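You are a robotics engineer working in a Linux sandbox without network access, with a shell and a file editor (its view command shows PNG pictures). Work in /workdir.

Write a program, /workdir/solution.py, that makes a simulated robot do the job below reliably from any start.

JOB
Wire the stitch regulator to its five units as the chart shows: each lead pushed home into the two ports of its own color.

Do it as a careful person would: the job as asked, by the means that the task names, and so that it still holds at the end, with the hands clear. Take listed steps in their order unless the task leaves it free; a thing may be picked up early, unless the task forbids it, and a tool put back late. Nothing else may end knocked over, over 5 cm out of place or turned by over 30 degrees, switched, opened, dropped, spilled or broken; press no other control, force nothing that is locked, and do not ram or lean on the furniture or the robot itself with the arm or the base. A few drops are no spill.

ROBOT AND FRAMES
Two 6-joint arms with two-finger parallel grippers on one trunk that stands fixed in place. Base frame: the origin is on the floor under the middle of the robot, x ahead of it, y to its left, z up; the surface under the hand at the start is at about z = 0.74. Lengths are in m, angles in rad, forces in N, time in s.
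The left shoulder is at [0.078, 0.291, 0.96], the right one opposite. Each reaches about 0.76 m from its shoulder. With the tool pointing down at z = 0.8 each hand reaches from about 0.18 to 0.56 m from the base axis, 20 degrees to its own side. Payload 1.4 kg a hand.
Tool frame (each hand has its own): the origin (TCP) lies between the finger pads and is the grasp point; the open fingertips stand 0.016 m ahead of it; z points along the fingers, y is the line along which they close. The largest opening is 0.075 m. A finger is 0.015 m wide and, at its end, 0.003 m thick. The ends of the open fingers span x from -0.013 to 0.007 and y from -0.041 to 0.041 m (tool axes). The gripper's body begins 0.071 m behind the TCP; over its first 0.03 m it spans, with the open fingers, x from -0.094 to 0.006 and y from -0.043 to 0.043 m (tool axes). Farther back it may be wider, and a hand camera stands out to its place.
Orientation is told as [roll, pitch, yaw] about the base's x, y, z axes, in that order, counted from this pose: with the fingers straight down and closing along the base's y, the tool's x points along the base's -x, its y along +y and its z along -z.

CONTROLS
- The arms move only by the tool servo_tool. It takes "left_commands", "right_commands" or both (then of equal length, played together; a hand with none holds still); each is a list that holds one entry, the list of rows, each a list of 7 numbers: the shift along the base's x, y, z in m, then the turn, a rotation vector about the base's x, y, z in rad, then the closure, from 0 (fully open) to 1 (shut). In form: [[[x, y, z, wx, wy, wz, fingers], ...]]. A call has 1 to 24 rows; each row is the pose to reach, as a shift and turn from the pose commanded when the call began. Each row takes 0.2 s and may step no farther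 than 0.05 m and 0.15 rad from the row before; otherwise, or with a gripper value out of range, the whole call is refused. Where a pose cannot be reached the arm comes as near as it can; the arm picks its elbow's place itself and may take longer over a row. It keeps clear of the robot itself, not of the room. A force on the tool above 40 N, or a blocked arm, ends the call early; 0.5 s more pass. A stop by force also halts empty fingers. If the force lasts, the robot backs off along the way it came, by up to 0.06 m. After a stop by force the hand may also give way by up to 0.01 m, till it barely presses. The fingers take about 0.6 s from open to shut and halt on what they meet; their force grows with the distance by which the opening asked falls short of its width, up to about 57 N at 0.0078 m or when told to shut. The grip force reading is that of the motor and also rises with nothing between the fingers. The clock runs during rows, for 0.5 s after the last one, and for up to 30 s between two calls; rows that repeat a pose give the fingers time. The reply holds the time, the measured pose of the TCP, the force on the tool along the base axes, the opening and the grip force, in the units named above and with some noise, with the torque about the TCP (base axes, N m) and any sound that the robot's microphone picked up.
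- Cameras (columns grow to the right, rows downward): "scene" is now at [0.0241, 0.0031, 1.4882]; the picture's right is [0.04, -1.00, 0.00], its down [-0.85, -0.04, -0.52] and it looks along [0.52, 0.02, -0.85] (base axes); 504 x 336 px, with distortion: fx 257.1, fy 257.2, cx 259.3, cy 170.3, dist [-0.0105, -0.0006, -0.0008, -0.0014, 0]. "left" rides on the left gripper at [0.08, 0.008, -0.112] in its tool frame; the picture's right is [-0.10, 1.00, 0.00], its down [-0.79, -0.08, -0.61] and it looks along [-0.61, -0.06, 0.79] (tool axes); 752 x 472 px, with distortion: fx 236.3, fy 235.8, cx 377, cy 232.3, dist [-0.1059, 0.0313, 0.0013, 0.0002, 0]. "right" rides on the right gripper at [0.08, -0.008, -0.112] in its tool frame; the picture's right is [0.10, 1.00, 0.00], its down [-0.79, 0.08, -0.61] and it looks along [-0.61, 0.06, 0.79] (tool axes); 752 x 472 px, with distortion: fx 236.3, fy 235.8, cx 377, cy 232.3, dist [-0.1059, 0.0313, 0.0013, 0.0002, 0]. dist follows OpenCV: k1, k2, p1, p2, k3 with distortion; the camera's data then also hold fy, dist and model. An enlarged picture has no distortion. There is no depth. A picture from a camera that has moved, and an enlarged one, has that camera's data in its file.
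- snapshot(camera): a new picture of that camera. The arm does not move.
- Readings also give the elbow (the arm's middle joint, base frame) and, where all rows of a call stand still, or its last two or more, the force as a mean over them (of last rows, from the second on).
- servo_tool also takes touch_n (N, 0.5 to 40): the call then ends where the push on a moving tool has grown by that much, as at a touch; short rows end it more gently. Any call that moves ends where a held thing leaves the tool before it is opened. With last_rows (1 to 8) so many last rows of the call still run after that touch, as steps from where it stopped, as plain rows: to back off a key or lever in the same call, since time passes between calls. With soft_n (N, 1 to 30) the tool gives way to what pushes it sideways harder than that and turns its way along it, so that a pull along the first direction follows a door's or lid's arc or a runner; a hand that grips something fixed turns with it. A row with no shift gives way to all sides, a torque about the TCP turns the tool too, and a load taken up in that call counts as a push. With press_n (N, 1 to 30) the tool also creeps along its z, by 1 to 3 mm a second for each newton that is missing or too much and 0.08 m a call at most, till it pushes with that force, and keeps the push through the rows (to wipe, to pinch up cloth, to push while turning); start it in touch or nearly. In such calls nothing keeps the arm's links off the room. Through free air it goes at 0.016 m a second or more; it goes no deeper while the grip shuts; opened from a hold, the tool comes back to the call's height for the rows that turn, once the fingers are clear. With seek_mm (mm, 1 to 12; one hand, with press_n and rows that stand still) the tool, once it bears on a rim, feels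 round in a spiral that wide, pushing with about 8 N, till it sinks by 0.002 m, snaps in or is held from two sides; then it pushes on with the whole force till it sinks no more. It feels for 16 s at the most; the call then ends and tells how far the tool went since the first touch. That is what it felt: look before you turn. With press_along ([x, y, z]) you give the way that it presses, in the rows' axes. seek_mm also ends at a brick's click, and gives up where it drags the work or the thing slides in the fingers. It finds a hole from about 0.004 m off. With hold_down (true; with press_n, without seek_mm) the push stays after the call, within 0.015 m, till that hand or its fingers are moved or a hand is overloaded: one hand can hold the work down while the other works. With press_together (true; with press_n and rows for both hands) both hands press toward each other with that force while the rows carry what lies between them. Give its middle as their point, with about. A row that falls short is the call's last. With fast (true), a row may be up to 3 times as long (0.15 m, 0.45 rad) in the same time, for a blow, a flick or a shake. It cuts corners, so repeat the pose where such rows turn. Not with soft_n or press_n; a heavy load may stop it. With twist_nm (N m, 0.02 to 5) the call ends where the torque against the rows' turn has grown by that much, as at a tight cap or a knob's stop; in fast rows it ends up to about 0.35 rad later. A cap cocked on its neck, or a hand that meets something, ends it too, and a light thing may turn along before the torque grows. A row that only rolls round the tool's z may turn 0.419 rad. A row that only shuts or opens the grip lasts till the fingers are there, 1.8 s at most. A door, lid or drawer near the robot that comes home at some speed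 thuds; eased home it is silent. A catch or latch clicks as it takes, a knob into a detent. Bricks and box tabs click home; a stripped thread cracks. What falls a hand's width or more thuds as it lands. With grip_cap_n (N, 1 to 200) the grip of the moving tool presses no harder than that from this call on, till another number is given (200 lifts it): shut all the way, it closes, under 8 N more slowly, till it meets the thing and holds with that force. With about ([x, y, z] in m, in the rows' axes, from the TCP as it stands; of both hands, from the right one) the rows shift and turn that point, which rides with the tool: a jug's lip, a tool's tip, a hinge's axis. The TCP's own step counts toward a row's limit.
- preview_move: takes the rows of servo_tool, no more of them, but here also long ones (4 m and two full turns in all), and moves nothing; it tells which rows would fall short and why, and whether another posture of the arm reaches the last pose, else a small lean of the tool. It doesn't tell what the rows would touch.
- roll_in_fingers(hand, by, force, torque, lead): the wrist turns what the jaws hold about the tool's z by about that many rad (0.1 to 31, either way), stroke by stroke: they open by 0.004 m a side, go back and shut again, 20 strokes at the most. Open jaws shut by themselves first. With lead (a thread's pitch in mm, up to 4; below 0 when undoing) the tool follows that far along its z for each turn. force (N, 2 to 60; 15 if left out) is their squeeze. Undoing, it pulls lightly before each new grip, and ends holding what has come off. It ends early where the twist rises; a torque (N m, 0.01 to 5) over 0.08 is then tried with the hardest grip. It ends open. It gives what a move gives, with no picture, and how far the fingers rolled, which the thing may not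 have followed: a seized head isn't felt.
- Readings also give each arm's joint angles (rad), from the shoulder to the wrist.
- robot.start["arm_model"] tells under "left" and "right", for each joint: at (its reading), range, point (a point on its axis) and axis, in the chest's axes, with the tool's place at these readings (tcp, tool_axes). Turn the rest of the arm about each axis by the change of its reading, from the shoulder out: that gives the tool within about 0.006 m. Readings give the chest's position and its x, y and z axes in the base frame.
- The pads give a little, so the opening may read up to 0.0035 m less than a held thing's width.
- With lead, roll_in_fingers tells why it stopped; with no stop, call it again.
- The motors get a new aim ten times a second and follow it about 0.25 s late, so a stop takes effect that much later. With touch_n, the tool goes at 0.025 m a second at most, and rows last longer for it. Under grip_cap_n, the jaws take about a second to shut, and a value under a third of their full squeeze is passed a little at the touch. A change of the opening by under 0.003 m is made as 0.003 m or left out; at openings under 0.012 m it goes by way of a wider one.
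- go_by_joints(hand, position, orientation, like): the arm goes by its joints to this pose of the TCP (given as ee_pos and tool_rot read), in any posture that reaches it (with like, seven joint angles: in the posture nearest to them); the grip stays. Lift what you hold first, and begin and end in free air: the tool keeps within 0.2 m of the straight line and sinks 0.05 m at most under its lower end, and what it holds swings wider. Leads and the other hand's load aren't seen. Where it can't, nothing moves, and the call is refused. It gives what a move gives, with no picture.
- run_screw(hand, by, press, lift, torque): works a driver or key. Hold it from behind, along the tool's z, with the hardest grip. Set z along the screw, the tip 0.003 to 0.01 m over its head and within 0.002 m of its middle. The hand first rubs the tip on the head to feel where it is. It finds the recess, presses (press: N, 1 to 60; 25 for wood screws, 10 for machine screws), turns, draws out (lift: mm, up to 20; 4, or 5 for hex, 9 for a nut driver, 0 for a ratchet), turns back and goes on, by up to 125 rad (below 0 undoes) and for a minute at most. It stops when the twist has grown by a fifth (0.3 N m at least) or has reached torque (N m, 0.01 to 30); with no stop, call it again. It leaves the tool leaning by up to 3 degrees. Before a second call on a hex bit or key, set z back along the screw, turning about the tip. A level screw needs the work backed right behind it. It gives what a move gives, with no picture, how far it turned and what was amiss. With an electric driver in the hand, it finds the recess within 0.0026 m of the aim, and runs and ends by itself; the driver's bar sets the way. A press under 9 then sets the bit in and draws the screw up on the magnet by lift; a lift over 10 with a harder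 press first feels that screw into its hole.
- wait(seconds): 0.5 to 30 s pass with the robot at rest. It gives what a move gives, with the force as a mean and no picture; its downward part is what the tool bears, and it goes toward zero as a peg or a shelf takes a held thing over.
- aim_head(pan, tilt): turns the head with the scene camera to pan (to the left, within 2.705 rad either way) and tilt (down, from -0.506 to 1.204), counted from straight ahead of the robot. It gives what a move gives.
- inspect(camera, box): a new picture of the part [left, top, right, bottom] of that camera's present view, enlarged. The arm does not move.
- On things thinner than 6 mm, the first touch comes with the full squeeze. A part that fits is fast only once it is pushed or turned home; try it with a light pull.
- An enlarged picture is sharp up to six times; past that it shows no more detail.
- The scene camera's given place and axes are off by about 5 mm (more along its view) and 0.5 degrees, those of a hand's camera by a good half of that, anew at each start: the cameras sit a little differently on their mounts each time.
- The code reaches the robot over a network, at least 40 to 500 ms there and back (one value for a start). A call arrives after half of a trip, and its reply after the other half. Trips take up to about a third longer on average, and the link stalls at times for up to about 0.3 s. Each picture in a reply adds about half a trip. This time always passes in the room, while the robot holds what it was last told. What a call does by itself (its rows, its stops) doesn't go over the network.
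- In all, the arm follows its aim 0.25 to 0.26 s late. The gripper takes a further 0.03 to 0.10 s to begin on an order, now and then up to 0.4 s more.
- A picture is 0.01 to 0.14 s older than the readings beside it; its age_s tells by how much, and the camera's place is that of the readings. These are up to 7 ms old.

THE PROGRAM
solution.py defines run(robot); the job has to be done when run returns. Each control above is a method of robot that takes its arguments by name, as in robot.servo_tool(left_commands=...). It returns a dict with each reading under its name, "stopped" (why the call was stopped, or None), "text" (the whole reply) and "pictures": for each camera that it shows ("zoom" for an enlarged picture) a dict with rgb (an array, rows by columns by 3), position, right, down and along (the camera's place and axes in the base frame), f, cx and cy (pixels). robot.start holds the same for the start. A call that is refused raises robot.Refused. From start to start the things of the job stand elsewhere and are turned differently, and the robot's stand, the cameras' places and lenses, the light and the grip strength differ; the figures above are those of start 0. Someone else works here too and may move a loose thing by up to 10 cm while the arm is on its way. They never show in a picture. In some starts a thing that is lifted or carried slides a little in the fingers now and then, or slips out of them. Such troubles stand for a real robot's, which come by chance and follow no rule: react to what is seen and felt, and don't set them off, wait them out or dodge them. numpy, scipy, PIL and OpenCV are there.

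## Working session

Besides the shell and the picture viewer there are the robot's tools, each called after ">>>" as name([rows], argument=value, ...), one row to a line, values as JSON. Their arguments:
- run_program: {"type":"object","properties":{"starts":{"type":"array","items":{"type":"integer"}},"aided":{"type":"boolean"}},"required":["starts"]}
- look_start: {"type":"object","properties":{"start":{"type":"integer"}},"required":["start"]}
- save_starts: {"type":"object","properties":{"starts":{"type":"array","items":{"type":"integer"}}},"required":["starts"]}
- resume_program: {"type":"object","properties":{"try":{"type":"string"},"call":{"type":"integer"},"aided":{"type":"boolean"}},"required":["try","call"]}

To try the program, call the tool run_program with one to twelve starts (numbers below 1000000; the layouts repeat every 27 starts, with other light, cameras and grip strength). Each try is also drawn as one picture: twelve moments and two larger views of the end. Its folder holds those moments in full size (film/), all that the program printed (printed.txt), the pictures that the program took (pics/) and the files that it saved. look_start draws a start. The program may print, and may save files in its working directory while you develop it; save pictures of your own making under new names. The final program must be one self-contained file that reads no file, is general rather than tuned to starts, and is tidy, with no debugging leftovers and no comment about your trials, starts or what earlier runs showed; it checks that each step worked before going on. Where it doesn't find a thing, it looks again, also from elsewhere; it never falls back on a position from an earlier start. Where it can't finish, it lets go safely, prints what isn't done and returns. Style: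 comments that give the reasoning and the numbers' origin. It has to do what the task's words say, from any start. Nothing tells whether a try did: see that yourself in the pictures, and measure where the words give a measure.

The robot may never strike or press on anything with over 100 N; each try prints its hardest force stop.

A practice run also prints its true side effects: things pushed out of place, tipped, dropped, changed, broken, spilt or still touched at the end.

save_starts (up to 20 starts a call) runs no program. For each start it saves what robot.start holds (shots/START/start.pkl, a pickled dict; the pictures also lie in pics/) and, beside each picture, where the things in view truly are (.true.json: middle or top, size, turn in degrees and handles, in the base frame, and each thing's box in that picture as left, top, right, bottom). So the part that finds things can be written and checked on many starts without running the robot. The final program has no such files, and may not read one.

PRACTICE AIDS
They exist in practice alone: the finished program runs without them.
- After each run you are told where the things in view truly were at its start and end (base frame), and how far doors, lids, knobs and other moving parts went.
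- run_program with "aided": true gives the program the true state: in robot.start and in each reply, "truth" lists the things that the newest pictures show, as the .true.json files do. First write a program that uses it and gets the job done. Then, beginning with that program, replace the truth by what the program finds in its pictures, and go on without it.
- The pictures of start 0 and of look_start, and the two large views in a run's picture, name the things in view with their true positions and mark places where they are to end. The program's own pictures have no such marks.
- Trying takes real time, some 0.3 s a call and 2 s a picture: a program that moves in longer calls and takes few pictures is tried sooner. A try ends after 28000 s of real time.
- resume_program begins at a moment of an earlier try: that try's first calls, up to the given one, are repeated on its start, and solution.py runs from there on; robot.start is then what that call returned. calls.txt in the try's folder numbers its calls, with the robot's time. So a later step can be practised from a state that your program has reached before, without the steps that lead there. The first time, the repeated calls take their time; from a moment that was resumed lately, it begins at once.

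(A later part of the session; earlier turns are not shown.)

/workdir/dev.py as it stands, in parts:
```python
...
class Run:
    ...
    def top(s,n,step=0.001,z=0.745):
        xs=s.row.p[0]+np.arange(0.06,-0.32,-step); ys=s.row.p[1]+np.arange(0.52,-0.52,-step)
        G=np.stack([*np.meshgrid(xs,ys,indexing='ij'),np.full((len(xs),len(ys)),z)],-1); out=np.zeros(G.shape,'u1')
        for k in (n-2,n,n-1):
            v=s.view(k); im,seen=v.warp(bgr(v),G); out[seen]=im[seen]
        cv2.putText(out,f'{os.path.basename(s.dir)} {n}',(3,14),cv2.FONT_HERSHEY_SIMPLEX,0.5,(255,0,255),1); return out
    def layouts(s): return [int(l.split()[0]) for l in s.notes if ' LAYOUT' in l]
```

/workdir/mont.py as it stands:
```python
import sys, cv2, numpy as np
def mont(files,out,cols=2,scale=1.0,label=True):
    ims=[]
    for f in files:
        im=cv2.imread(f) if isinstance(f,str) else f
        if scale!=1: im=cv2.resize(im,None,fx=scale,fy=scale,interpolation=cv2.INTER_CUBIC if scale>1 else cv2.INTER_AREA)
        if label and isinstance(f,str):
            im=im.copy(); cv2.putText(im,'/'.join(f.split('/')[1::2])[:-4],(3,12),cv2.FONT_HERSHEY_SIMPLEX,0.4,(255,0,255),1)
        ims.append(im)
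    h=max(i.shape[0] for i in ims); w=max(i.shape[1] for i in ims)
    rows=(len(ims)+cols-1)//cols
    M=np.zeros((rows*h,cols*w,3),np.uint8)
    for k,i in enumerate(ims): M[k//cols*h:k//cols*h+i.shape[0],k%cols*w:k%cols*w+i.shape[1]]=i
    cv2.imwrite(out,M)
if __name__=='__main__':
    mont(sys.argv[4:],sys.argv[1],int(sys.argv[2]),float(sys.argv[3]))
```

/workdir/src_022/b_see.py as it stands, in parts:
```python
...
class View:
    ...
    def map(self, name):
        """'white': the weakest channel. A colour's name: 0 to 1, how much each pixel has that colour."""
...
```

```bash
cd /workdir && grep -E "LAYOUT|STEP|SETBACK|SEATED|!|width|tipping" runs/029_start0/notes.txt | cut -c1-260
```

```text
11 LAYOUT t=8 bla:(-188,361 162)1.6(-214,282 162)1.6 yel:(-73,86 211)1.9(-117,158 212)1.9 gre:(-59,-68 175)1.8(-50,15 175)1.8 blu:(-211,-117 168)1.8(-229,-199 167)1.7 red:(-98,-411 216)1.9(-148,-344 216)1.9 gre>yel
11 STEP 4.3 right green (-59,-68 175) B 25 -> (-129,-90 270)
27   width 0.0168 held [ 0.4 -0.  15.5] [180.   24.4   0. ] seen [ 0.4 -0.1 15.5] [-179.7   24.4   -0.5]
35 LAYOUT t=54 bla:(-188,361 162)1.6(-214,282 162)1.6 yel:(-74,86 212)1.9(-117,158 212)1.9 gre:(-77,16 190)1.8(-120,-69 187)1.8 blu:(-229,-199 167)1.7(-208,-118 168)1.7 red:(-98,-411 216)1.9(-148,-344 216)1.9 gre>yel
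35 STEP 4.3 right red (-148,-344 216) B 3 -> (-152,-180 90)
42   width 0.0168 held [ 0.6  0.  13.3] [180.    3.1   0. ] seen [ 0.6  0.2 13.3] [-179.3    3.1    0.2]
50 LAYOUT t=86 bla:(-214,282 162)1.6(-188,361 162)1.6 yel:(-73,86 212)1.9(-117,158 212)1.9 gre:(-120,-69 188)1.8(-77,16 190)1.8 blu:(-229,-199 167)1.7(-208,-118 168)1.7 red:(-149,-187 135)1.9(-98,-412 215)1.9 gre>yel red>blu
50 STEP 4.3 right red (-98,-412 215) B 3 -> (-125,-333 300)
57   width 0.017 held [ 0.5 -0.  12.3] [180.    3.5   0. ] seen [ 0.5 -0.4 12.3] [-178.9    3.5    0.6]
65 LAYOUT t=119 bla:(-214,282 162)1.6(-188,361 162)1.6 yel:(-73,86 212)1.9(-117,158 212)1.9 gre:(-77,16 190)1.8(-120,-69 187)1.8 blu:(-229,-199 167)1.7(-208,-118 168)1.7 red:(-127,-332 249)1.9(-157,-176 182)1.9 gre>yel red>blu
65 STEP 2.7 right red (-127,-332 249) A 3 -> (-87,-394 300)
72   width 0.017 held [-4.5  0.  12.7] [180.   -3.4 180. ] seen [-4.5  0.6 12.7] [ 179.7   -3.4 -179.6]
80 LAYOUT t=147 bla:(-214,282 162)1.6(-188,361 162)1.6 yel:(-117,158 212)1.9(-74,86 212)1.9 gre:(-120,-69 188)1.8(-77,16 190)1.8 blu:(-229,-199 167)1.7(-208,-118 168)1.7 red:(-84,-388 269)1.9(-163,-178 169)1.9 gre>yel red>blu
80 STEP 0.4 right red (-84,-388 269) A 35 -> 9
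87   width 0.017 held [-5.1 -0.  18.3] [180.  -33.5 180. ] seen [-5.1 -2.8 18.3] [ 178.9  -33.5 -179.3]
106   ! servo_tool stopped in row 8 (right hand): the arm was blocked; the commanded pose is now the measured one []
110   ! servo_tool stopped in row 11 (right hand): the arm was blocked; the commanded pose is now the measured one []
114   ! servo_tool stopped in row 8 (right hand): the arm was blocked; the commanded pose is now the measured one []
117   ! servo_tool stopped in row 8 (right hand): the arm was blocked; the commanded pose is now the measured one []
126 LAYOUT t=221 bla:(-214,282 162)1.6(-188,361 162)1.6 yel:(-74,86 211)1.9(-117,158 212)1.9 gre:(-120,-69 187)1.8(-77,16 190)1.8 blu:(-229,-199 167)1.7(-208,-118 168)1.7 red:(-167,-176 175)1.8(-20,-323 356)1.6 gre>yel red>blu
126 SEATED 9:20.1/0.7
126 STEP 0.0 right red (-35,-315 360) A 35 -> 9
134   width 0.0 held [-5.  -0.  17.8] [180.  -35.1 180. ] seen [-5.  -0.2 17.8] [ 179.8  -35.1 -179.8]
134 SETBACK the fingers do not hold the plug alone
140 LAYOUT t=243 bla:(-188,361 162)1.6(-214,282 162)1.6 yel:(-73,86 212)1.9(-117,158 212)1.9 gre:(-77,16 190)1.8(-120,-69 188)1.8 blu:(-229,-199 167)1.8(-208,-118 168)1.7 red:(-167,-176 177)1.9(-25,-324 358)1.5 gre>yel red>blu
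140 SEATED 9:21.1/0.7
140 STEP 0.0 right red (-36,-315 360) A 35 -> 9
148   width 0.0 held [-6.1  0.  18.3] [180.  -34.8 180. ] seen [-6.1  0.1 18.3] [-180.   -34.8  179.8]
148 SETBACK the fingers do not hold the plug alone
154 LAYOUT t=265 bla:(-188,361 162)1.6(-214,282 162)1.6 yel:(-74,86 212)1.9(-117,158 212)1.9 gre:(-77,16 190)1.8(-120,-69 187)1.8 blu:(-229,-199 167)1.7(-208,-118 168)1.7 red:(-167,-176 177)1.9(-25,-324 358)1.4 gre>yel red>blu
154 SEATED 9:23.1/0.7
154 STEP 0.0 right red (-38,-315 360) A 35 -> 9
162   width 0.0 held [-6.9 -0.  18.3] [180.  -34.7 180. ] seen [-6.9 -1.3 18.3] [ 179.8  -34.7 -179.8]
162 SETBACK the fingers do not hold the plug alone
168 LAYOUT t=287 bla:(-188,361 162)1.6(-214,282 162)1.6 yel:(-117,158 212)1.9(-73,86 212)1.9 gre:(-120,-69 187)1.8(-77,16 190)1.8 blu:(-211,-117 168)1.8(-229,-199 167)1.7 red:(-167,-176 177)1.9(-25,-324 358)1.4 gre>yel red>blu
168 SEATED 9:23.0/0.7
168 STEP 0.0 right red (-38,-315 360) A 35 -> 9
176   width 0.0 held [-5.6  0.  18.3] [180.  -34.8 180. ] seen [-5.6  0.  18.3] [ 180.   -34.8 -179.8]
176 SETBACK the fingers do not hold the plug alone
182 LAYOUT t=309 bla:(-188,361 162)1.6(-214,282 162)1.6 yel:(-73,86 212)1.9(-117,158 212)1.9 gre:(-120,-69 187)1.8(-77,16 190)1.8 blu:(-229,-199 167)1.8(-208,-118 168)1.7 red:(-167,-176 177)1.9(-25,-324 358)1.4 gre>yel red>blu
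182 SEATED 9:23.1/0.7
182 STEP 5.2 left red (-167,-176 177) B 35 -> (-116,-180 75)
200   width 0.0168 held [ 2.  0. 15.] [180.   35.5   0. ] seen [ 2.  0. 15.] [179.3  35.5  -0.1]
208 LAYOUT t=354 bla:(-214,282 162)1.7(-188,361 162)1.6 yel:(-73,86 212)1.9(-117,158 212)1.9 gre:(-120,-69 188)1.8(-77,16 190)1.8 blu:(-229,-199 167)1.7(-208,-118 168)1.7 red:(-56,-367 290)1.9(-135,-168 123)1.9 gre>yel red>blu
208 SEATED 9:-0.0/0.1
208 STEP 0.4 right red (-56,-367 290) A 35 -> 9
215   width 0.017 held [-5.4  0.  16.9] [180.  -33.6 180. ] seen [-5.4  2.3 16.9] [-179.5  -33.6  179.3]
235   ! servo_tool stopped in row 8 (right hand): the arm was blocked; the commanded pose is now the measured one []
239   ! servo_tool stopped in row 11 (right hand): the arm was blocked; the commanded pose is now the measured one []
243   ! servo_tool stopped in row 8 (right hand): the arm was blocked; the commanded pose is now the measured one []
246   ! servo_tool stopped in row 8 (right hand): the arm was blocked; the commanded pose is now the measured one []
255 LAYOUT t=428 bla:(-214,282 162)1.7(-188,361 162)1.6 yel:(-74,86 211)1.9(-117,158 212)1.9 gre:(-120,-69 188)1.8(-77,16 190)1.8 blu:(-229,-199 167)1.7(-208,-118 168)1.7 red:(-138,-164 129)1.9 gre>yel red>blu
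255 SEATED 9:22.1/0.9
255 STEP 4.4 right red (-138,-164 129) A 15 -> (-80,-95 60)
262   width 0.017 held [-4.3 -0.  13.2] [180.  -13.4 180. ] seen [-4.3 -2.9 13.2] [ 178.1  -13.4 -179.6]
270 LAYOUT t=458 bla:(-214,282 162)1.7(-188,361 162)1.6 yel:(-73,86 211)1.9(-117,158 212)1.9 gre:(-120,-69 187)1.8(-77,16 190)1.8 blu:(-229,-199 167)1.7(-208,-118 168)1.7 red:(-82,-98 65)1.9 gre>yel red>blu red>blu
270 SEATED 9:21.6/0.9
270 STEP 1.2 right red (-82,-98 65) A 35 -> 7
277   width 0.017 held [-6.6 -0.  18. ] [180.  -34.7 180. ] seen [-6.6 -1.2 18. ] [ 176.3  -34.7 -179.9]
309 LAYOUT t=525 bla:(-214,282 162)1.7(-188,361 162)1.6 yel:(-74,86 212)1.9(-117,158 212)1.9 gre:(-77,16 190)1.8(-121,-68 189)1.8 blu:(-229,-199 167)1.7(-208,-118 168)1.7 gre>yel
309 SEATED 7:-0.7/1.0 9:23.7/0.8
309 STEP 4.0 right green (-121,-68 189) B 15 -> (-186,-62 255)
316   width 0.017 held [ 2.4 -0.  11.9] [180.   15.3   0. ] seen [ 2.4 -0.4 11.9] [-179.7   15.3    0.3]
324 LAYOUT t=555 bla:(-214,282 162)1.7(-188,361 162)1.6 yel:(-74,86 211)1.9(-117,158 212)1.9 gre:(-127,18 130)1.9(-160,-61 140)1.8 blu:(-211,-117 168)1.8(-229,-199 167)1.7 
324 SEATED 7:-0.7/1.0 9:21.8/0.8
324 STEP 3.2 right blue (-229,-199 167) B -12 -> (-142,-351 300)
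331   width 0.0168 held [ 0.1 -0.  13.2] [180. -12.   0.] seen [ 0.1 -0.1 13.2] [-179.  -12.    0.]
340 LAYOUT t=588 bla:(-214,282 162)1.7(-188,361 162)1.6 yel:(-73,86 211)1.9(-117,158 212)1.9 gre:(-127,18 131)1.9(-160,-61 141)1.8 blu:(-148,-351 253)1.9(-212,-116 172)1.7 
340 SEATED 7:-0.7/1.0 9:22.1/0.8
340 STEP 3.7 right blue (-148,-351 253) B -25 -> (-142,-306 315)
347   width 0.0168 held [ 1.   0.  15.5] [180.  -24.9   0. ] seen [ 1.   1.8 15.5] [-178.9  -24.9   -0.3]
356 LAYOUT t=621 bla:(-214,282 162)1.7(-188,361 162)1.6 yel:(-74,86 211)1.9(-117,158 212)1.9 gre:(-127,18 131)1.9(-160,-61 141)1.8 blu:(-147,-312 265)1.9(-212,-117 169)1.7 
356 SEATED 7:-0.8/0.9 9:21.6/0.9
356 STEP 3.8 right blue (-147,-312 265) B -12 -> (-143,-350 300)
363   width 0.017 held [ 0.5 -0.  12.6] [180.  -10.8   0. ] seen [ 0.5 -1.  12.6] [-178.5  -10.8    0.2]
371 LAYOUT t=652 bla:(-214,282 162)1.7(-188,361 162)1.6 yel:(-73,86 211)1.9(-117,158 212)1.9 gre:(-127,18 131)1.9(-160,-61 141)1.8 blu:(-147,-349 268)1.9(-212,-116 169)1.7 
371 SEATED 7:-0.8/1.0 9:23.4/0.8
371 STEP 1.1 right blue (-147,-349 268) A 35 -> 8
378   width 0.0168 held [-3.8  0.  16.9] [180. -35. 180.] seen [-3.8  1.2 16.9] [-179.8  -35.  -179.8]
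397 LAYOUT t=697 bla:(-214,282 162)1.7(-188,361 162)1.6 yel:(-73,86 211)1.9(-117,158 212)1.9 gre:(-127,18 130)1.9(-162,-59 143)1.9 blu:(-213,-115 183)1.7 red>bla red>blu red>blu gre>blu blu>red
397 SEATED 7:-0.6/0.9 8:-0.1/1.0 9:21.5/0.9
397 STEP 5.4 left blue (-213,-115 183) B 15 -> (-190,-14 105)
404   width 0.017 held [ 0.7  0.  12.4] [180.   16.1   0. ] seen [ 0.7  0.9 12.4] [178.6  16.    0.5]
412 LAYOUT t=727 bla:(-214,282 162)1.7(-188,361 162)1.6 yel:(-74,86 212)1.9(-117,158 212)1.9 gre:(-125,20 156)1.8(-165,-50 162)1.8 blu:(-213,-44 150)1.8 red>blu red>blu blu>red
412 SEATED 7:-0.5/0.9 8:-0.1/1.0 9:21.7/0.9
412 STEP 5.4 left blue (-213,-44 150) B 15 -> (-207,-78 105)
419   width 0.0168 held [ 1.6 -0.  10.3] [180.   15.2   0. ] seen [ 1.6 -0.9 10.3] [179.   15.2  -0.2]
427 LAYOUT t=755 bla:(-214,282 162)1.7(-188,361 162)1.6 yel:(-74,86 212)1.9(-117,158 212)1.9 gre:(-125,20 156)1.9(-166,-49 158)1.8 blu:(-214,-74 149)1.8 red>blu red>blu blu>red
427 SEATED 7:-0.5/0.9 8:-0.1/1.0 9:21.4/0.8
427 STEP 5.3 left blue (-214,-74 149) B 15 -> (-207,-78 105)
434   width 0.017 held [ 1.9 -0.  13. ] [180.   15.4   0. ] seen [ 1.9 -1.1 13. ] [179.4  15.4  -0.3]
442 LAYOUT t=783 bla:(-214,282 162)1.7(-188,361 162)1.6 yel:(-73,86 212)1.9(-117,158 212)1.9 gre:(-125,20 156)1.8(-167,-49 158)1.8 blu:(-218,-75 145)1.8 blu>red
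442 SEATED 7:-0.6/1.0 8:-0.1/1.0 9:21.8/0.9
442 STEP 5.6 right blue (-218,-75 145) B -12 -> (-207,-78 105)
449   width 0.017 held [-0.3  0.  13.7] [180.  -12.4   0. ] seen [-0.3  1.8 13.7] [179.9 -12.4   0.1]
457 LAYOUT t=812 bla:(-214,282 162)1.7(-188,361 162)1.6 yel:(-73,86 212)1.9(-117,158 212)1.9 gre:(-125,20 156)1.8(-167,-49 158)1.8 blu:(-213,-79 134)1.8 bla>gre gre>blu blu>red
457 SEATED 7:-0.6/1.0 8:-0.1/1.0 9:21.6/0.9
457 STEP 3.6 right blue (-213,-79 134) A 35 -> 6
464   width 0.017 held [-3.3 -0.  16.7] [180.  -35.2 180. ] seen [-3.3 -0.8 16.7] [ 178.7  -35.2 -179.5]
483 LAYOUT t=861 bla:(-214,282 162)1.7(-188,361 162)1.6 yel:(-73,86 212)1.9(-117,158 212)1.9 gre:(-125,20 156)1.9(-167,-49 158)1.8 red>bla red>bla bla>gre red>blu red>blu blu>red
483 SEATED 6:0.6/0.6 7:-0.8/0.8 8:-0.1/1.0 9:21.9/0.8
483 STEP 4.2 right yellow (-73,86 212) B 35 -> (-168,4 270)
492   width 0.017 held [ 2.  -0.  15.9] [180.   34.9   0. ] seen [ 2.  -1.3 15.9] [-178.9   34.9    0.8]
500 LAYOUT t=893 bla:(-214,282 162)1.7(-188,361 162)1.6 yel:(-127,158 188)1.9(-163,33 233)1.7 gre:(-168,-49 158)1.8(-125,20 156)1.8 red>bla red>bla gre>yel red>blu red>blu blu>red
500 SEATED 6:0.6/0.6 7:-0.9/0.9 8:-0.1/1.0 9:21.8/0.9
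500 STEP 3.0 left yellow (-163,33 233) A 35 -> 4
514 SETBACK the fingers did not get round the plug
519 LAYOUT t=924 bla:(-214,282 162)1.7(-188,361 162)1.6 yel:(-127,157 188)1.9(-163,35 229)1.9 gre:(-168,-49 158)1.8(-123,18 157)1.8 gre>yel red>blu red>blu blu>red
519 SEATED 6:0.7/0.6 7:-0.7/0.9 8:-0.1/1.0 9:21.9/0.9
519 STEP 4.4 left yellow (-159,29 230) A 35 -> 4
533 SETBACK the fingers did not get round the plug
538 LAYOUT t=956 bla:(-214,282 162)1.7(-188,361 162)1.6 yel:(-127,158 187)1.9(-163,35 230)1.9 gre:(-167,-49 158)1.8(-123,18 159)1.6 red>bla red>bla gre>yel red>blu red>blu blu>red
538 SEATED 6:0.5/0.6 7:-0.8/0.9 8:-0.1/1.0 9:23.7/0.8
538 STEP 4.8 left yellow (-127,158 187) B 3 -> (-77,217 60)
545   width 0.0168 held [ 4.1  0.  11.8] [180.    3.1   0. ] seen [ 4.1  2.1 11.8] [177.5   3.1  -0.1]
553 LAYOUT t=987 bla:(-214,282 162)1.7(-188,361 162)1.6 yel:(-70,216 84)1.9(-152,55 208)1.9 gre:(-168,-49 158)1.8(-123,18 160)1.6 red>bla red>bla gre>yel gre>yel red>blu red>blu blu>red
553 SEATED 6:0.5/0.6 7:-0.7/0.9 8:-0.1/1.0 9:21.7/0.8
553 STEP 1.0 left yellow (-70,216 84) A 35 -> 1
560   width 0.017 held [-6.5  0.  17.2] [180.  -34.6 180. ] seen [-6.5  2.9 17.2] [ 179.6  -34.6 -179.9]
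584 LAYOUT t=1039 bla:(-214,282 162)1.7(-188,361 162)1.6 yel:(-158,56 210)1.9 gre:(-123,18 159)1.8(-167,-49 158)1.8 red>bla red>blu red>blu blu>red
584 SEATED 1:0.1/0.8 6:0.4/0.6 7:-0.8/0.9 8:-0.1/1.0 9:23.7/0.8
584 STEP 3.4 left yellow (-158,56 210) B 3 -> (-127,81 270)
591   width 0.0168 held [ 2.4  0.  12.7] [180.    3.9   0. ] seen [ 2.4  2.9 12.7] [177.3   3.9   0.4]
599 LAYOUT t=1067 bla:(-214,282 162)1.7(-188,361 162)1.6 yel:(-128,81 231)1.9 gre:(-121,19 157)1.8(-167,-49 158)1.8 red>blu red>blu blu>red
599 SEATED 1:0.3/0.7 6:0.5/0.6 7:-0.8/0.9 8:-0.1/1.0 9:21.5/0.9
599 STEP 3.7 left yellow (-128,81 231) B -12 -> (-190,64 270)
606   width 0.017 held [ 1.7  0.  14. ] [180.  -12.8   0. ] seen [ 1.7  2.9 14. ] [177.5 -12.8  -0.1]
614 LAYOUT t=1095 bla:(-214,282 162)1.7(-188,361 162)1.6 yel:(-192,71 255)1.9 gre:(-121,19 157)1.8(-167,-49 158)1.8 red>bla red>bla red>blu red>blu blu>red
614 SEATED 1:0.3/0.8 6:0.5/0.6 7:-0.8/0.9 8:-0.1/1.0 9:21.7/0.9
614 STEP 1.2 left yellow (-192,71 255) A 35 -> 4
621   width 0.017 held [-4.9 -0.  16. ] [180.  -34.7 180. ] seen [-4.9 -3.3 16. ] [-179.   -34.7 -179.4]
641 LAYOUT t=1140 bla:(-214,282 162)1.7(-188,361 162)1.6 yel:(-18,61 174)1.1 gre:(-121,19 157)1.8(-167,-49 158)1.8 red>bla yel>bla red>blu red>blu blu>red
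641 SEATED 1:0.2/0.8 4:0.6/0.7 6:0.6/0.6 7:-0.5/0.9 8:-0.1/1.0 9:23.7/0.8
641 STEP 3.8 left green (-167,-49 158) B -12 -> (-212,-164 240)
641 SETBACK no free way
645 LAYOUT t=1148 bla:(-214,282 162)1.7(-188,361 162)1.6 yel:(-18,61 174)1.1 gre:(-121,19 157)1.8(-168,-49 158)1.8 red>bla red>bla yel>bla red>blu red>blu blu>red
645 SEATED 1:0.2/0.8 4:0.6/0.7 6:0.5/0.6 7:-0.6/0.9 8:-0.1/1.0 9:21.8/0.8
645 STEP 4.3 right green (-168,-49 158) B 15 -> (-212,-164 240)
652   width 0.0168 held [-0.5  0.  13.2] [180.   15.6   0. ] seen [-0.5  0.9 13.2] [-179.8   15.6   -0.5]
660 LAYOUT t=1177 bla:(-214,282 162)1.7(-188,361 162)1.6 yel:(-18,61 174)1.1 gre:(-145,13 82)1.9(-210,-157 200)1.9 red>bla red>bla yel>bla red>blu red>blu blu>red
660 SEATED 1:0.2/0.8 4:0.7/0.7 6:0.6/0.6 7:-0.7/0.9 8:-0.1/1.0 9:21.7/0.8
660 STEP 3.8 right green (-210,-157 200) B 15 -> (-154,-276 300)
667   width 0.017 held [-2.1  0.  10.9] [180.   14.4   0. ] seen [-2.1  0.3 10.9] [-179.4   14.4   -0.5]
675 LAYOUT t=1208 bla:(-214,282 162)1.7(-188,361 162)1.6 yel:(-18,61 174)1.1 gre:(-159,-272 241)1.9(-197,-77 102)1.9 red>bla red>bla yel>bla red>blu red>blu blu>red
675 SEATED 1:0.3/0.7 4:0.6/0.7 6:0.6/0.6 7:-0.6/0.9 8:-0.1/1.0 9:21.3/0.9
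675 STEP 3.7 left green (-197,-77 102) B 3 -> (-126,10 30)
682   width 0.017 held [ 5. -0. 12.] [180.    1.2   0. ] seen [ 5.  -3.3 12. ] [179.7   1.2   0.4]
691 LAYOUT t=1241 bla:(-214,282 162)1.7(-188,361 162)1.6 yel:(-18,61 174)1.1 gre:(-140,-6 77)1.9(-174,-205 221)1.9 yel>bla red>blu red>blu blu>red
691 SEATED 1:0.2/0.8 4:0.6/0.7 6:0.6/0.6 7:-0.7/0.9 8:-0.1/1.0 9:21.7/0.9
691 STEP 3.9 left green (-140,-6 77) B 3 -> (-122,21 30)
704   width 0.017 held [ 1.5 -0.  14.1] [180.    2.9   0. ] seen [ 1.5 -3.1 14.1] [178.7   2.9   0.4]
713 LAYOUT t=1281 bla:(-214,282 162)1.7(-188,361 162)1.6 yel:(-18,61 174)1.1 gre:(-122,17 62)1.9(-176,-192 220)1.9 yel>bla red>blu red>blu blu>red
713 SEATED 1:0.3/0.8 4:0.6/0.7 6:0.7/0.6 7:-0.7/0.9 8:-0.1/1.0 9:23.7/0.8
713 STEP 0.9 left green (-122,17 62) A 35 -> 2
720   width 0.0172 held [-7.3  0.  19. ] [180. -34. 180.] seen [-7.3  3.  19. ] [-165.3  -34.  -179.9]
740 LAYOUT t=1326 bla:(-214,282 162)1.7(-188,361 162)1.6 yel:(-18,61 174)1.1 gre:(-150,0 201)1.7 red>bla red>bla yel>bla gre>bla gre>yel gre>yel red>blu red>blu blu>red
740 SEATED 1:0.3/0.8 2:-0.7/1.1 4:0.6/0.7 6:0.5/0.6 7:-0.7/0.9 8:-0.1/1.0 9:21.7/0.9
740 STEP 3.7 left green (-150,0 201) A -12 -> (-127,4 285)
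748   width 0.017 held [-8.1 -0.  13.2] [180.   11.9 180. ] seen [-8.1 -1.6 13.2] [-178.5   11.9  179.6]
756 LAYOUT t=1359 bla:(-214,282 162)1.7(-188,361 162)1.6 yel:(-18,61 174)1.1 gre:(-118,3 201)1.8 yel>bla gre>yel gre>yel red>blu red>blu blu>red
756 SEATED 1:0.3/0.8 2:-0.6/1.0 4:0.6/0.7 6:0.5/0.5 7:-0.8/0.9 8:-0.1/1.0 9:21.7/0.9
756 STEP 3.7 left green (-118,3 201) A -25 -> (-190,-13 255)
764   width 0.017 held [-5.2  0.  11.1] [180.   27.1 180. ] seen [-5.2  1.5 11.1] [-177.1   27.1 -180. ]
772 LAYOUT t=1393 bla:(-214,282 162)1.7(-188,361 162)1.6 gre:(-166,14 194)1.8 red>bla red>bla yel>bla gre>yel gre>yel red>blu red>blu blu>red
772 SEATED 1:0.3/0.8 2:-0.7/1.0 4:0.6/0.7 6:0.4/0.6 7:-0.9/0.9 8:-0.1/1.0 9:21.8/0.8
772 STEP 3.6 right green (-166,14 194) B 15 -> (-137,-35 285)
779   width 0.017 held [-1.3  0.  12.2] [180.   14.7   0. ] seen [-1.3  1.8 12.2] [179.4  14.7  -0.2]
787 LAYOUT t=1424 bla:(-214,282 162)1.7(-188,361 162)1.6 yel:(-19,61 174)1.1 gre:(-134,4 192)1.7 red>bla red>bla yel>bla gre>yel gre>yel red>blu red>blu blu>red
787 SEATED 1:0.3/0.8 2:-0.6/1.0 4:0.6/0.7 6:0.6/0.6 7:-0.9/0.9 8:-0.1/1.0 9:22.1/0.8
787 STEP 4.1 right green (-134,4 192) B 15 -> (-127,4 270)
794   width 0.017 held [-1.4  0.  12.6] [180.   14.9   0. ] seen [-1.4  0.4 12.6] [-180.    14.9   -0.3]
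802 LAYOUT t=1455 bla:(-214,282 162)1.7(-188,361 162)1.6 yel:(-18,61 174)1.1 gre:(-131,5 200)1.8 red>bla red>bla yel>bla gre>bla gre>yel gre>yel red>blu red>blu blu>red
802 SEATED 1:0.2/0.8 2:-0.6/1.0 4:0.6/0.7 6:0.6/0.6 7:-0.9/0.9 8:-0.1/1.0 9:22.0/0.9
802 STEP 5.2 left green (-131,5 200) B -12 -> (-190,-13 255)
809   width 0.017 held [ 1.3  0.  11.8] [180. -13.   0.] seen [ 1.3  1.5 11.8] [177.9 -13.    0.3]
817 LAYOUT t=1486 bla:(-214,282 162)1.7(-188,361 162)1.6 yel:(-18,61 174)1.1 gre:(-167,43 171)1.8 red>bla red>bla yel>bla gre>bla gre>yel gre>yel red>blu red>blu blu>red
817 SEATED 1:0.3/0.8 2:-0.6/1.0 4:0.7/0.7 6:0.6/0.6 7:-0.9/0.9 8:-0.1/1.0 9:21.7/0.9
817 STEP 3.7 right green (-167,43 171) B 15 -> (-137,-35 285)
824   width 0.0168 held [-0.6  0.  12.1] [180.   15.3   0. ] seen [-0.6  1.2 12.1] [179.7  15.3  -0. ]
832 LAYOUT t=1517 bla:(-214,282 162)1.7(-188,361 162)1.6 yel:(-19,61 174)1.1 gre:(-136,1 193)1.8 red>bla red>bla yel>bla gre>yel gre>yel red>blu red>blu blu>red
832 SEATED 1:0.2/0.8 2:-0.6/1.0 4:0.7/0.7 6:0.4/0.6 7:-0.9/0.9 8:-0.1/1.0 9:21.9/0.9
832 STEP 6.6 right green (-136,1 193) B 15 -> (-127,4 270)
839   width 0.017 held [-0.1  0.  13.7] [180.   15.2   0. ] seen [-0.1  0.2 13.7] [-179.9   15.2   -0.3]
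847 LAYOUT t=1548 bla:(-214,282 162)1.7(-187,361 162)1.6 yel:(-18,61 174)1.1 gre:(-130,1 199)1.7 red>bla red>bla yel>bla gre>yel gre>yel red>blu red>blu blu>red
847 SEATED 1:0.2/0.8 2:-0.6/1.0 4:0.7/0.7 6:0.6/0.6 7:-0.8/0.9 8:-0.1/1.0 9:21.7/0.9
847 STEP 7.3 left green (-130,1 199) B -12 -> (-190,-13 255)
854   width 0.017 held [ 2.5  0.  14.7] [180.  -12.6   0. ] seen [ 2.5  2.9 14.7] [177.4 -12.6   0.1]
862 LAYOUT t=1579 bla:(-214,282 162)1.7(-188,361 162)1.6 gre:(-168,37 174)1.8 red>bla red>bla yel>bla gre>bla gre>yel gre>yel red>blu red>blu blu>red
862 SEATED 1:0.3/0.8 2:-0.6/1.0 4:0.6/0.7 6:0.5/0.6 7:-0.9/0.9 8:-0.1/1.0 9:21.7/0.9
```

```bash
cd /workdir && sed -n '/^80 STEP/,/^134 SETBACK/p;/^208 STEP/,/^255 STEP/p' runs/029_start0/notes.txt | grep -v LAYOUT | cut -c1-200; cat > an32.py <<'E'
import sys
from dev import *
R=Run(sys.argv[1]); L=R.layouts()
ns=[int(a) for a in sys.argv[2:]] or L
ims=[R.top(n,0.0016 if len(ns)>4 else 0.001) for n in ns]
cols=2 if len(ns)>2 else 1
while len(ims)%cols: ims.append(ims[0]*0)
cv2.imwrite('o.png',np.vstack([np.hstack(ims[i:i+cols]) for i in range(0,len(ims),cols)]))
E
python3 an32.py 029_start0 11 80 126 309 397 483 641 740
```

```text
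80 STEP 0.4 right red (-84,-388 269) A 35 -> 9
82   see red [ -85.6 -392.7  -36.3] [  0.3  -1.4 -91.8] 0.95 err [10. 10. -1.] 1
84   see red [ -85.5 -392.2  -35.9] [  0.3  -1.6 -92.5] 0.99 err [10. 10. -1.] 1
86   see red [ -85.7 -391.9  -35.5] [ -0.2  -1.3 -92.9] 0.91 err [ 9. 11. -0.] 0
86   grasp miss [-0.6  2.6  0.5] [-0.8 -0.1  0.5]
87   width 0.017 held [-5.1 -0.  18.3] [180.  -33.5 180. ] seen [-5.1 -2.8 18.3] [ 178.9  -33.5 -179.3]
89   hold [-0.3  0.2  0.1] [-0.1 -0.   0.1] 1.0 0.017
92   slid? [-0.1  0.1 -0. ] [ 0.  0. -0.] 1.0 0.0168
94   at 13 [-12.9   0.3  -1.3] [-0.1  0.1  0.2] [-1.8 -0.3  1. ]  true [-16.  -4.   0.] -90.0 89
95   at 4 [-5.1  0.2 -1.2] [ 0.2  0.2 -0.1] [-3.9 -0.2  0.5]  true [-9. -4.  0.] -90.0 89
96   in [ 0.7 -2.8 -1.8] [-0.4  0.4 -0.1] [-2.1 -0.6 -0.4]  true [-3. -7. -1.] -90.0 89
98   feel 0 [4.3 0.2 0.9] [ 0.2 -0.4  0.4] [-1.6  0.6 -0.3]  true [ 2. -5.  2.] -90.0 90
100   push 19 [13.9  1.   4.2] [ 0.2 -1.5  0.4] [-3.9  0.2  0.4]  true [10. -4.  3.] -90.0 85
101   straight [13.4  0.7  2.7] [ 0.3 -0.2  0.3] [-5.2 -0.1  2.8]  true [10. -4.  3.] -90.0 84
103   push 24 [13.1  0.6  3.5] [0.  0.  0.3] [-8.1  0.4  2.5]  true [10. -4.  3.] -90.0 84
105   push 24 [12.9  0.4  3.3] [-0.1  0.3  0.2] [-12.4  -1.2   4.3]  true [10. -4.  3.] -90.0 84
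106   ! servo_tool stopped in row 8 (right hand): the arm was blocked; the commanded pose is now the measured one []
108   push 27 [12.9  0.4  3.2] [-0.1  0.5  0.2] [ 1.1 -0.6 -0.7]  true [10. -4.  3.] -90.0 84
109   straight [13.1  1.1  2.8] [-0.1 -0.6  0.2] [-4.2 -0.1  7.6]  true [10. -4.  2.] -90.0 85
110   ! servo_tool stopped in row 11 (right hand): the arm was blocked; the commanded pose is now the measured one []
112   push 27 [12.9  0.5  3.2] [ 0.2 -0.2  0.3] [ 2.8  0.6 -2.8]  true [10. -4.  3.] -90.0 85
113   straight [13.3  1.2  3. ] [0.1 0.6 0.3] [-5.6 -0.9  1.4]  true [10. -4.  3.] -90.0 84
114   ! servo_tool stopped in row 8 (right hand): the arm was blocked; the commanded pose is now the measured one []
116   push 27 [12.9  0.4  2.9] [0.  0.6 0.3] [ 1.   0.1 -2. ]  true [10. -4.  3.] -90.0 84
117   ! servo_tool stopped in row 8 (right hand): the arm was blocked; the commanded pose is now the measured one []
119   push 27 [12.9  0.5  2.8] [-0.1  0.8  0.3] [ 0.5  0.1 -1.8]  true [10. -4.  3.] -90.0 84
122   released true [ 6. -3. -8.] -90.0 105
126 SEATED 9:20.1/0.7
126 STEP 0.0 right red (-35,-315 360) A 35 -> 9
134   width 0.0 held [-5.  -0.  17.8] [180.  -35.1 180. ] seen [-5.  -0.2 17.8] [ 179.8  -35.1 -179.8]
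134 SETBACK the fingers do not hold the plug alone
208 STEP 0.4 right red (-56,-367 290) A 35 -> 9
210   see red [ -54.5 -369.7  -36.1] [  0.7  -1.8 -70.1] 1.0 err [10. 11. -1.] 1
212   see red [ -54.7 -372.2  -35.9] [  0.2  -2.1 -71.1] 0.99 err [ 9.  8. -1.] -0
214   see red [ -55.1 -370.4  -35. ] [ -0.5  -1.3 -70.3] 0.93 err [ 9. 10.  0.] 1
214   grasp miss [ 0.  -2.  -0.8] [-2.4 -0.8  0.9]
215   width 0.017 held [-5.4  0.  16.9] [180.  -33.6 180. ] seen [-5.4  2.3 16.9] [-179.5  -33.6  179.3]
217   hold [ 0.6  0.4 -0.4] [ 1.5  0.3 -0.2] 1.0 0.017
220   slid? [-0.   0.1 -0.1] [ 0.  0. -0.] 1.0 0.017
222   at 13 [-15.7   0.5  -1.6] [-0.   0.3 -0. ] [-2.5 -0.2  1.1]  true [-20.  -5.   0.] -91.0 89
223   at 4 [-6.3  0.4 -1.6] [-0.1  0.6 -0.2] [-2.5  0.3  0.8]  true [-11.  -4.   0.] -91.0 89
224   in [4.6 1.2 0.6] [ 0.2 -0.   0.4] [-2.2 -0.4 -0.1]  true [-0. -4.  2.] -90.0 89
226   feel 0 [5.7 0.9 1. ] [ 0.1 -0.5  0.4] [-0.5  1.1 -1.1]  true [ 1. -5.  2.] -90.0 90
228   push 19 [15.4  1.3  2.4] [ 0.5 -1.5  0.4] [-2.6  0.1 -2.9]  true [11. -4.  2.] -90.0 87
229   straight [15.   2.8  1.4] [ 0.4 -0.2  0.5] [-4.4 -0.6  2. ]  true [11. -4.  2.] -90.0 85
231   push 24 [14.5  0.8  2.2] [0.2 0.1 0.3] [-9.2  0.5  2.8]  true [11. -4.  2.] -90.0 85
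233   push 24 [14.6  0.8  1.7] [0.2 0.6 0.3] [-11.   -0.4   2.3]  true [11. -4.  2.] -90.0 85
234   straight [13.6  2.8  1.2] [0.3 0.6 0.5] [-3.2  0.   6.6]  true [11. -4.  2.] -90.0 86
235   ! servo_tool stopped in row 8 (right hand): the arm was blocked; the commanded pose is now the measured one []
237   push 27 [14.   0.5  1.8] [0.2 0.4 0.2] [-0.1  0.2 -0.5]  true [11. -4.  2.] -90.0 85
238   straight [14.2  1.5  2.6] [ 0.1 -0.9  0.3] [-0.6 -0.7  3.7]  true [11. -4.  2.] -90.0 87
239   ! servo_tool stopped in row 11 (right hand): the arm was blocked; the commanded pose is now the measured one []
241   push 27 [14.6  0.7  1.6] [ 0.1 -0.2  0.2] [ 1.1  0.9 -0.5]  true [11. -4.  2.] -90.0 86
242   straight [15.  -0.2  1.2] [0.1 0.6 0.1] [-2.8 -0.8 -0.2]  true [11. -4.  2.] -90.0 85
243   ! servo_tool stopped in row 8 (right hand): the arm was blocked; the commanded pose is now the measured one []
245   push 27 [14.5  0.7  1.5] [0.  0.6 0.2] [ 0.7 -0.6 -0.1]  true [11. -4.  2.] -90.0 85
246   ! servo_tool stopped in row 8 (right hand): the arm was blocked; the commanded pose is now the measured one []
248   push 27 [13.9  0.4  1.5] [0.1 0.6 0.1] [ 1.7 -0.4 -1.5]  true [11. -4.  2.] -90.0 85
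251   released true [ 9. -4. -3.] -91.0 95
255 SEATED 9:22.1/0.9
255 STEP 4.4 right red (-138,-164 129) A 15 -> (-80,-95 60)
```

View /workdir/o.png

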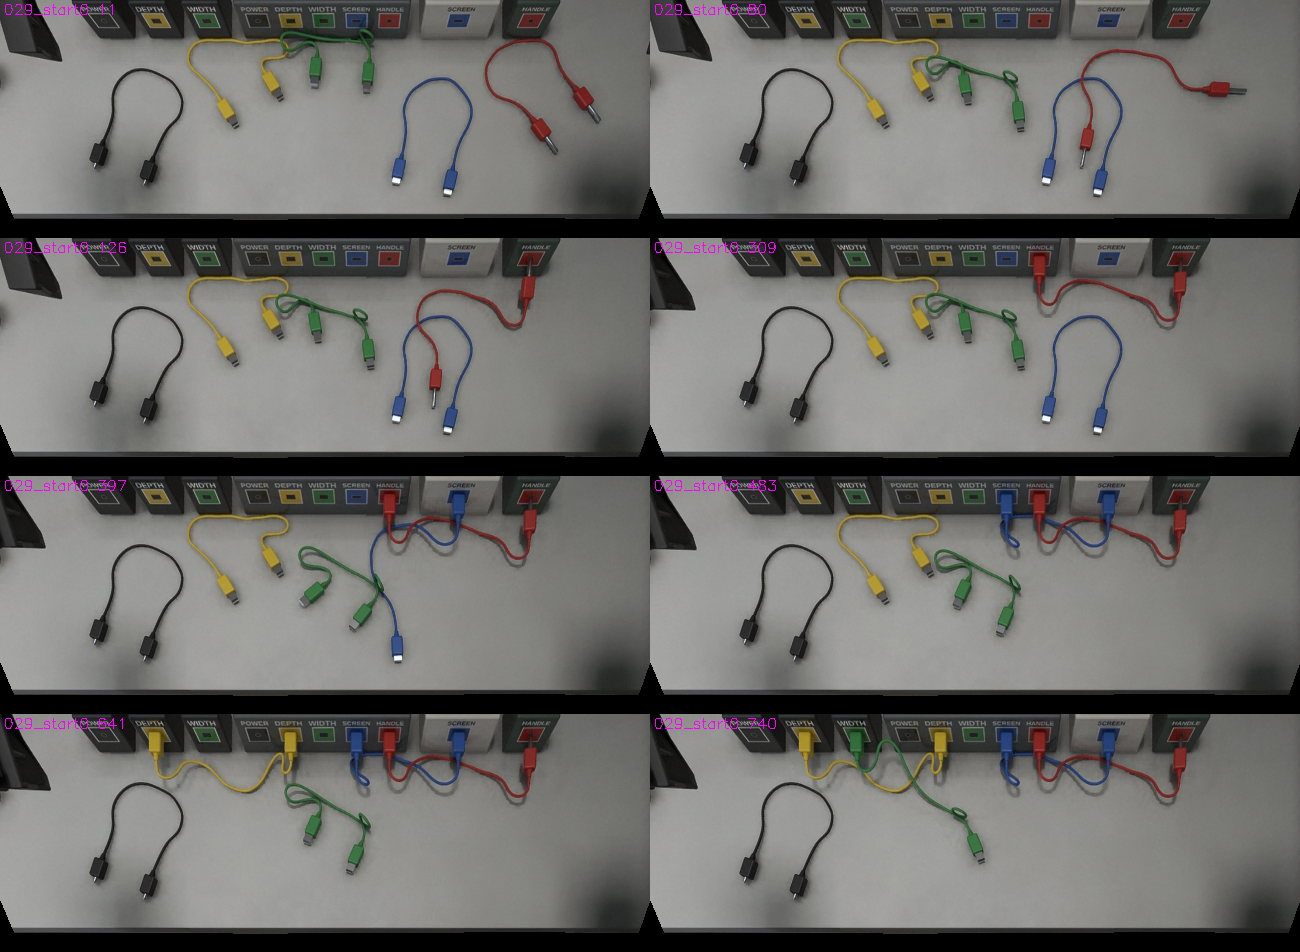

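```bash
cd /workdir && cat > brief.py <<'E'
import sys,re
last={}
for l in open(f'runs/{sys.argv[1]}/notes.txt'):
    l=l.rstrip()
    n=l.split()[0] if l.split() else ''
    if not n.isdigit(): print(l); continue
    if len(sys.argv)>2 and not int(sys.argv[2])<=int(n)<=int(sys.argv[3]): continue
    if ' LAYOUT' in l:
        parts=dict(re.findall(r'(\w\w\w):((?:\([^)]*\)[\d.]+)+)',l)); out=[]
        for c,v in parts.items():
            P=sorted(tuple(map(int,m)) for m in re.findall(r'\((-?\d+),(-?\d+) (\d+)\)',v))
            for p in P:
                if not any(abs(p[0]-q[0])+abs(p[1]-q[1])<8 and abs(p[2]-q[2])<8 for q in last.get(c,[])): out.append(f'{c}({p[0]},{p[1]} {p[2]})')
            last[c]=P
        print(f'   [{n}]',' '.join(out),' '.join(sorted(set(re.findall(r'\w+>\w+',l)))) if not n.isdigit() or len(out)>8 else '')
    elif ' STEP' in l: print(l.replace('STEP ',''),end='')
    elif 'SETBACK' in l: print(' **',l.split('SETBACK')[1][:60],end='')
    elif ' push ' in l: print(' P'+('!' if 'snap' in l or 'click' in l else ''),end='')
    elif ' feel 0' in l: print(' f',end='')
    elif 'tipping' in l: print(' TIP',end='')
    elif ' ! ' in l: print(' <'+('blocked' if 'blocked' in l else l.split(' ! ')[1][:110])+'>',end='')
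    elif 'ERROR' in l: print(l)
print()
E
python3 brief.py 029_start1; python3 brief.py 029_start5
```

```text
   [11] bla(-84,276 169) bla(-68,358 170) yel(-110,206 202) yel(-79,128 202) gre(-218,34 217) gre(-168,-33 217) blu(-88,-85 211) blu(-45,-157 211) red(-45,-310 185) red(-37,-393 185) 
11 5.8 left blue (-88,-85 211) B 15 -> (-221,-11 105)   [35] blu(-224,-16 125) blu(-96,-171 267) 
35 2.6 right blue (-224,-16 125) A 35 -> 6 f P!   [71] blu(-97,-200 211) 
71 4.9 right blue (-97,-200 211) B 15 -> (-137,-263 315)   [86] blu(-141,-251 286) 
86 4.0 left blue (-141,-251 286) A 25 -> (-80,-230 330)   [101] blu(-109,-221 252) 
101 4.3 right blue (-109,-221 252) B 3 -> (-80,-270 315)   [116] blu(-81,-262 311) 
116 1.1 right blue (-81,-262 311) A 35 -> 8 f P!   [142]  
142 6.3 right red (-46,-309 187) B 35 -> (-186,-231 120)   [157] blu(-20,-203 150) red(-179,-238 122) red(-71,-404 232) 
157 2.1 right red (-179,-238 122) A 35 -> 7 f P P P P P!   [194] red(-103,-332 224) 
194 3.7 right red (-103,-332 224) B 15 -> (-80,-320 300)   [209] red(-80,-320 248) 
209 3.6 right red (-80,-320 248) A -25 -> (-137,-313 315)   [224] red(-135,-310 266) 
224 2.9 left red (-135,-310 266) A 35 -> (-80,-320 315)   [239] red(-82,-321 290) 
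239 0.5 right red (-82,-321 290) A 35 -> 9 f P P P <blocked> P P <blocked> P <blocked> P   [287]  
287 0.0 right red (-36,-315 360) A 35 -> 9 P P P <blocked> P!   [311]  
311 5.1 left black (-84,276 169) B 15 -> (-186,190 285)   [326] bla(-194,200 237) bla(-89,371 135) 
326 4.4 right yellow (-79,128 202) B 42 -> (-154,36 270) **  no free way   [330]  
330 5.4 left yellow (-111,206 197) B 3 -> (-140,344 90)   [345] bla(-199,199 228) yel(-132,344 145) yel(-102,139 255) 
345 1.1 left yellow (-102,139 255) A 35 -> 4 f P!   [377] yel(-135,316 128) 
377 4.1 left yellow (-135,316 128) A 15 -> (-80,190 45) **  the fingers did not get round the plug   [395]  
395 5.8 left yellow (-133,317 129) B 3 -> (-80,190 60)   [410] yel(-89,213 66) 
410 2.0 left yellow (-89,213 66) A 35 -> 1 f P!   [436]  
436 3.0 left black (-91,373 132) A 3 -> (-76,373 45) **  the fingers did not get round the plug   [455]  
455 4.9 left black (-86,370 135) A -12 -> (-109,387 45)   [477] bla(-194,209 184) bla(-105,378 84) 
477 0.7 left black (-105,378 84) A 35 -> 0 **  the fingers did not get round the plug   [495]  
495 2.2 left black (-103,379 87) A 35 -> 0 **  the fingers did not get round the plug   [513]  
513 3.6 left black (-194,209 184) B -12 -> (-217,119 285)   [530] bla(-215,125 247) bla(-111,374 80) 
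530 3.2 left black (-215,125 247) B -12 -> (-170,132 285)   [551] bla(-165,136 250) bla(-116,375 114) 
551 2.7 left black (-116,375 114) A 15 -> (-84,414 60) **  the fingers did not get round the plug   [569]  
569 3.7 left black (-165,136 250) B -12 -> (-197,123 285)   [592] bla(-195,129 248) bla(-121,374 96) 
592 0.7 left black (-121,374 96) A 35 -> 0 **  the fingers did not get round the plug   [610]  
610 2.2 left black (-120,376 99) A 35 -> 0 **  the fingers did not get round the plug   [628]  
628 3.7 left black (-118,376 98) A 35 -> 0 **  the fingers did not get round the plug   [646]  
646 4.3 left black (-195,129 248) A 15 -> (-219,116 285)   [663] bla(-215,125 246) 
663 4.4 right black (-215,125 246) B 35 -> (-172,129 285)   [678] bla(-171,124 254) bla(-126,371 99) 
678 1.3 left black (-171,124 254) A 35 -> 3 f P!   [710] bla(-129,361 93) 
710 4.7 left black (-129,361 93) B -12 -> (-137,313 75) **  the fingers did not get round the plug   [728]  
728 5.8 left black (-126,360 95) A 35 -> 0 **  the fingers did not get round the plug   [746]  
746 6.7 left black (-127,364 96) B -12 -> (-137,313 75)   [763] bla(-133,313 74) 
763 0.8 left black (-133,313 74) A 35 -> 0 f P!   [795]  
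795 3.2 left green (-218,34 217) B -12 -> (-169,221 60)   [817] gre(-168,224 110) 
817 3.5 left green (-169,-35 214) A 15 -> (-144,-21 285) **  the fingers did not get round the plug   [837]  
837 4.0 right green (-169,-40 216) B 15 -> (-144,-21 285)   [852] gre(-168,228 138) gre(-149,-19 235) 
852 3.8 left green (-149,-19 235) A 15 -> (-116,1 285) **  the fingers did not get round the plug   [870]  
870 4.3 right green (-150,-22 237) B 15 -> (-116,1 285)   [885] gre(-170,231 152) gre(-118,1 244) 
885 3.7 left green (-118,1 244) A 15 -> (-108,18 285) **  the fingers did not get round the plug   [903]  
903 5.0 right green (-116,-5 244) B 25 -> (-108,18 285)   [918] gre(-171,233 160) gre(-112,21 244) 

   [11] bla(-128,340 166) bla(-106,422 166) yel(-122,212 159) yel(-91,291 159) gre(-189,39 186) gre(-179,-44 187) blu(-112,-97 182) blu(-108,-181 182) red(-114,-297 208) red(-74,-371 208) bla>yel yel>bla
11 4.3 left blue (-112,-97 182) B 15 -> (-85,-4 75)   [35] blu(-91,-7 103) 
35 1.8 right blue (-91,-7 103) A 35 -> 6 f P!   [70]  
70 4.8 right blue (-109,-182 177) B 3 -> (-127,-224 315)   [86] blu(-142,-231 261) 
86 4.2 left blue (-142,-231 261) A 25 -> (-80,-190 330)   [101] blu(-131,-209 264) 
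101 4.3 left blue (-131,-209 264) A 25 -> (-80,-190 330)   [116] blu(-84,-191 330) 
116 0.9 right blue (-84,-191 330) A 35 -> 8 **  the plug sits badly in the fingers   [132]  
132 2.5 right blue (-86,-188 330) A 35 -> 8 **  the plug sits badly in the fingers   [148]  
148 4.1 right blue (-85,-194 328) A 35 -> 8 **  the plug sits badly in the fingers   [164]  
164 5.4 right blue (-84,-195 326) A 35 -> 8 **  the plug sits badly in the fingers   [180]  
180 6.9 right blue (-83,-197 329) A 35 -> 8 **  the plug sits badly in the fingers   [197] blu(-131,-222 304) 
197 1.2 right blue (-131,-222 304) A 35 -> 8 **  the fingers do not hold the plug alone   [212]  
212 2.9 right blue (-128,-224 305) A 35 -> 8 **  the fingers do not hold the plug alone   [225]  
225 4.3 right blue (-132,-222 304) A 35 -> 8 **  the fingers do not hold the plug alone   [238]  
238 5.7 right blue (-132,-222 304) A 35 -> 8 **  the fingers do not hold the plug alone   [251]  
251 7.1 left blue (-132,-222 304) A 25 -> (-80,-190 315)   [266] blu(-88,-191 317) 
266 4.0 right blue (-88,-191 317) A 35 -> 8 **  the plug sits badly in the fingers   [282]  
282 4.1 right blue (-90,-189 315) A 35 -> 8 **  the plug sits badly in the fingers   [298]  
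298 8.0 left blue (-88,-190 318) A 25 -> (-137,-263 315) **  no free way   [312]  
312 7.5 right blue (-88,-192 317) A 35 -> 8 **  the plug sits badly in the fingers   [328] blu(-88,-195 328) 
328 8.5 right blue (-88,-192 317) B -12 -> (-137,-263 315)   [344] blu(-130,-251 316) 
344 0.9 right blue (-130,-251 316) A 35 -> 8 f f P!   [375]  
375 5.0 right red (-114,-297 208) B 3 -> (-120,-181 90)   [390] red(-115,-190 130) 
390 4.5 left red (-115,-190 130) B 15 -> (-186,-191 90) **  no free way   [394]  
394 4.5 right red (-75,-373 202) B 3 -> (-160,-399 285)   [409] red(-158,-394 235) red(-121,-186 135) 
409 2.9 right red (-158,-394 235) A 3 -> (-71,-415 300)   [424] red(-123,-183 149) red(-69,-405 263) 
424 0.4 right red (-69,-405 263) A 35 -> 9 f P P P <blocked> P P!   [462] red(-124,-181 159) 
462 4.0 left red (-124,-181 159) B 15 -> (-190,-124 105)   [479] red(-191,-122 139) 
479 1.7 right red (-191,-122 139) A 35 -> 7 f P P P P!   [514]  
514 3.6 right green (-178,-44 187) B 15 -> (-176,-165 270)   [529] gre(-190,39 179) gre(-182,-162 230) 
529 1.3 left green (-182,-162 230) A 35 -> 2 **  the fingers did not get round the plug   [547]  
547 2.8 left green (-185,-166 231) A 35 -> 2 f f f f P P!   [600] gre(-209,45 281) 
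600 1.9 left green (-209,45 281) A 35 -> 5 f f f f P P!   [647]  
647 4.7 left black (-106,422 165) B -12 -> (-220,479 105)   [662] bla(-222,475 149) yel(-132,301 178) 
662 5.1 left black (-222,475 149) B -25 -> (-209,507 105)   [677] bla(-209,503 141) yel(-140,306 183) 
677 2.1 left black (-209,503 141) A 35 -> 3 f f f f P P!   [722] bla(-212,301 98) yel(-152,279 152) yel(-128,211 139) 
722 1.5 left black (-212,301 98) A 35 -> 0 f P P!   [750] yel(-90,295 138) 
750 7.2 left yellow (-128,211 139) B 15 -> (-193,93 255)   [765] yel(-195,98 220) 
765 6.5 left yellow (-195,98 220) B -12 -> (-192,94 270)   [780]  
780 6.9 left yellow (-195,95 227) A 15 -> (-193,93 270)   [795] yel(-197,101 222) 
795 7.2 left yellow (-89,295 139) B 15 -> (-145,368 90) **  the fingers did not get round the plug   [813]  
813 7.1 left yellow (-87,294 140) B 15 -> (-145,368 90)   [828] yel(-200,102 235) yel(-144,358 125) 
828 4.6 left yellow (-200,102 235) A 35 -> 4 f f P P!   [863]  
863 6.0 left yellow (-142,354 130) B -12 -> (-137,263 60)   [880] yel(-146,275 79) 
880 2.1 left yellow (-146,275 79) A 35 -> 1 f f P P!   [914] bla(-33,168 84) 
```

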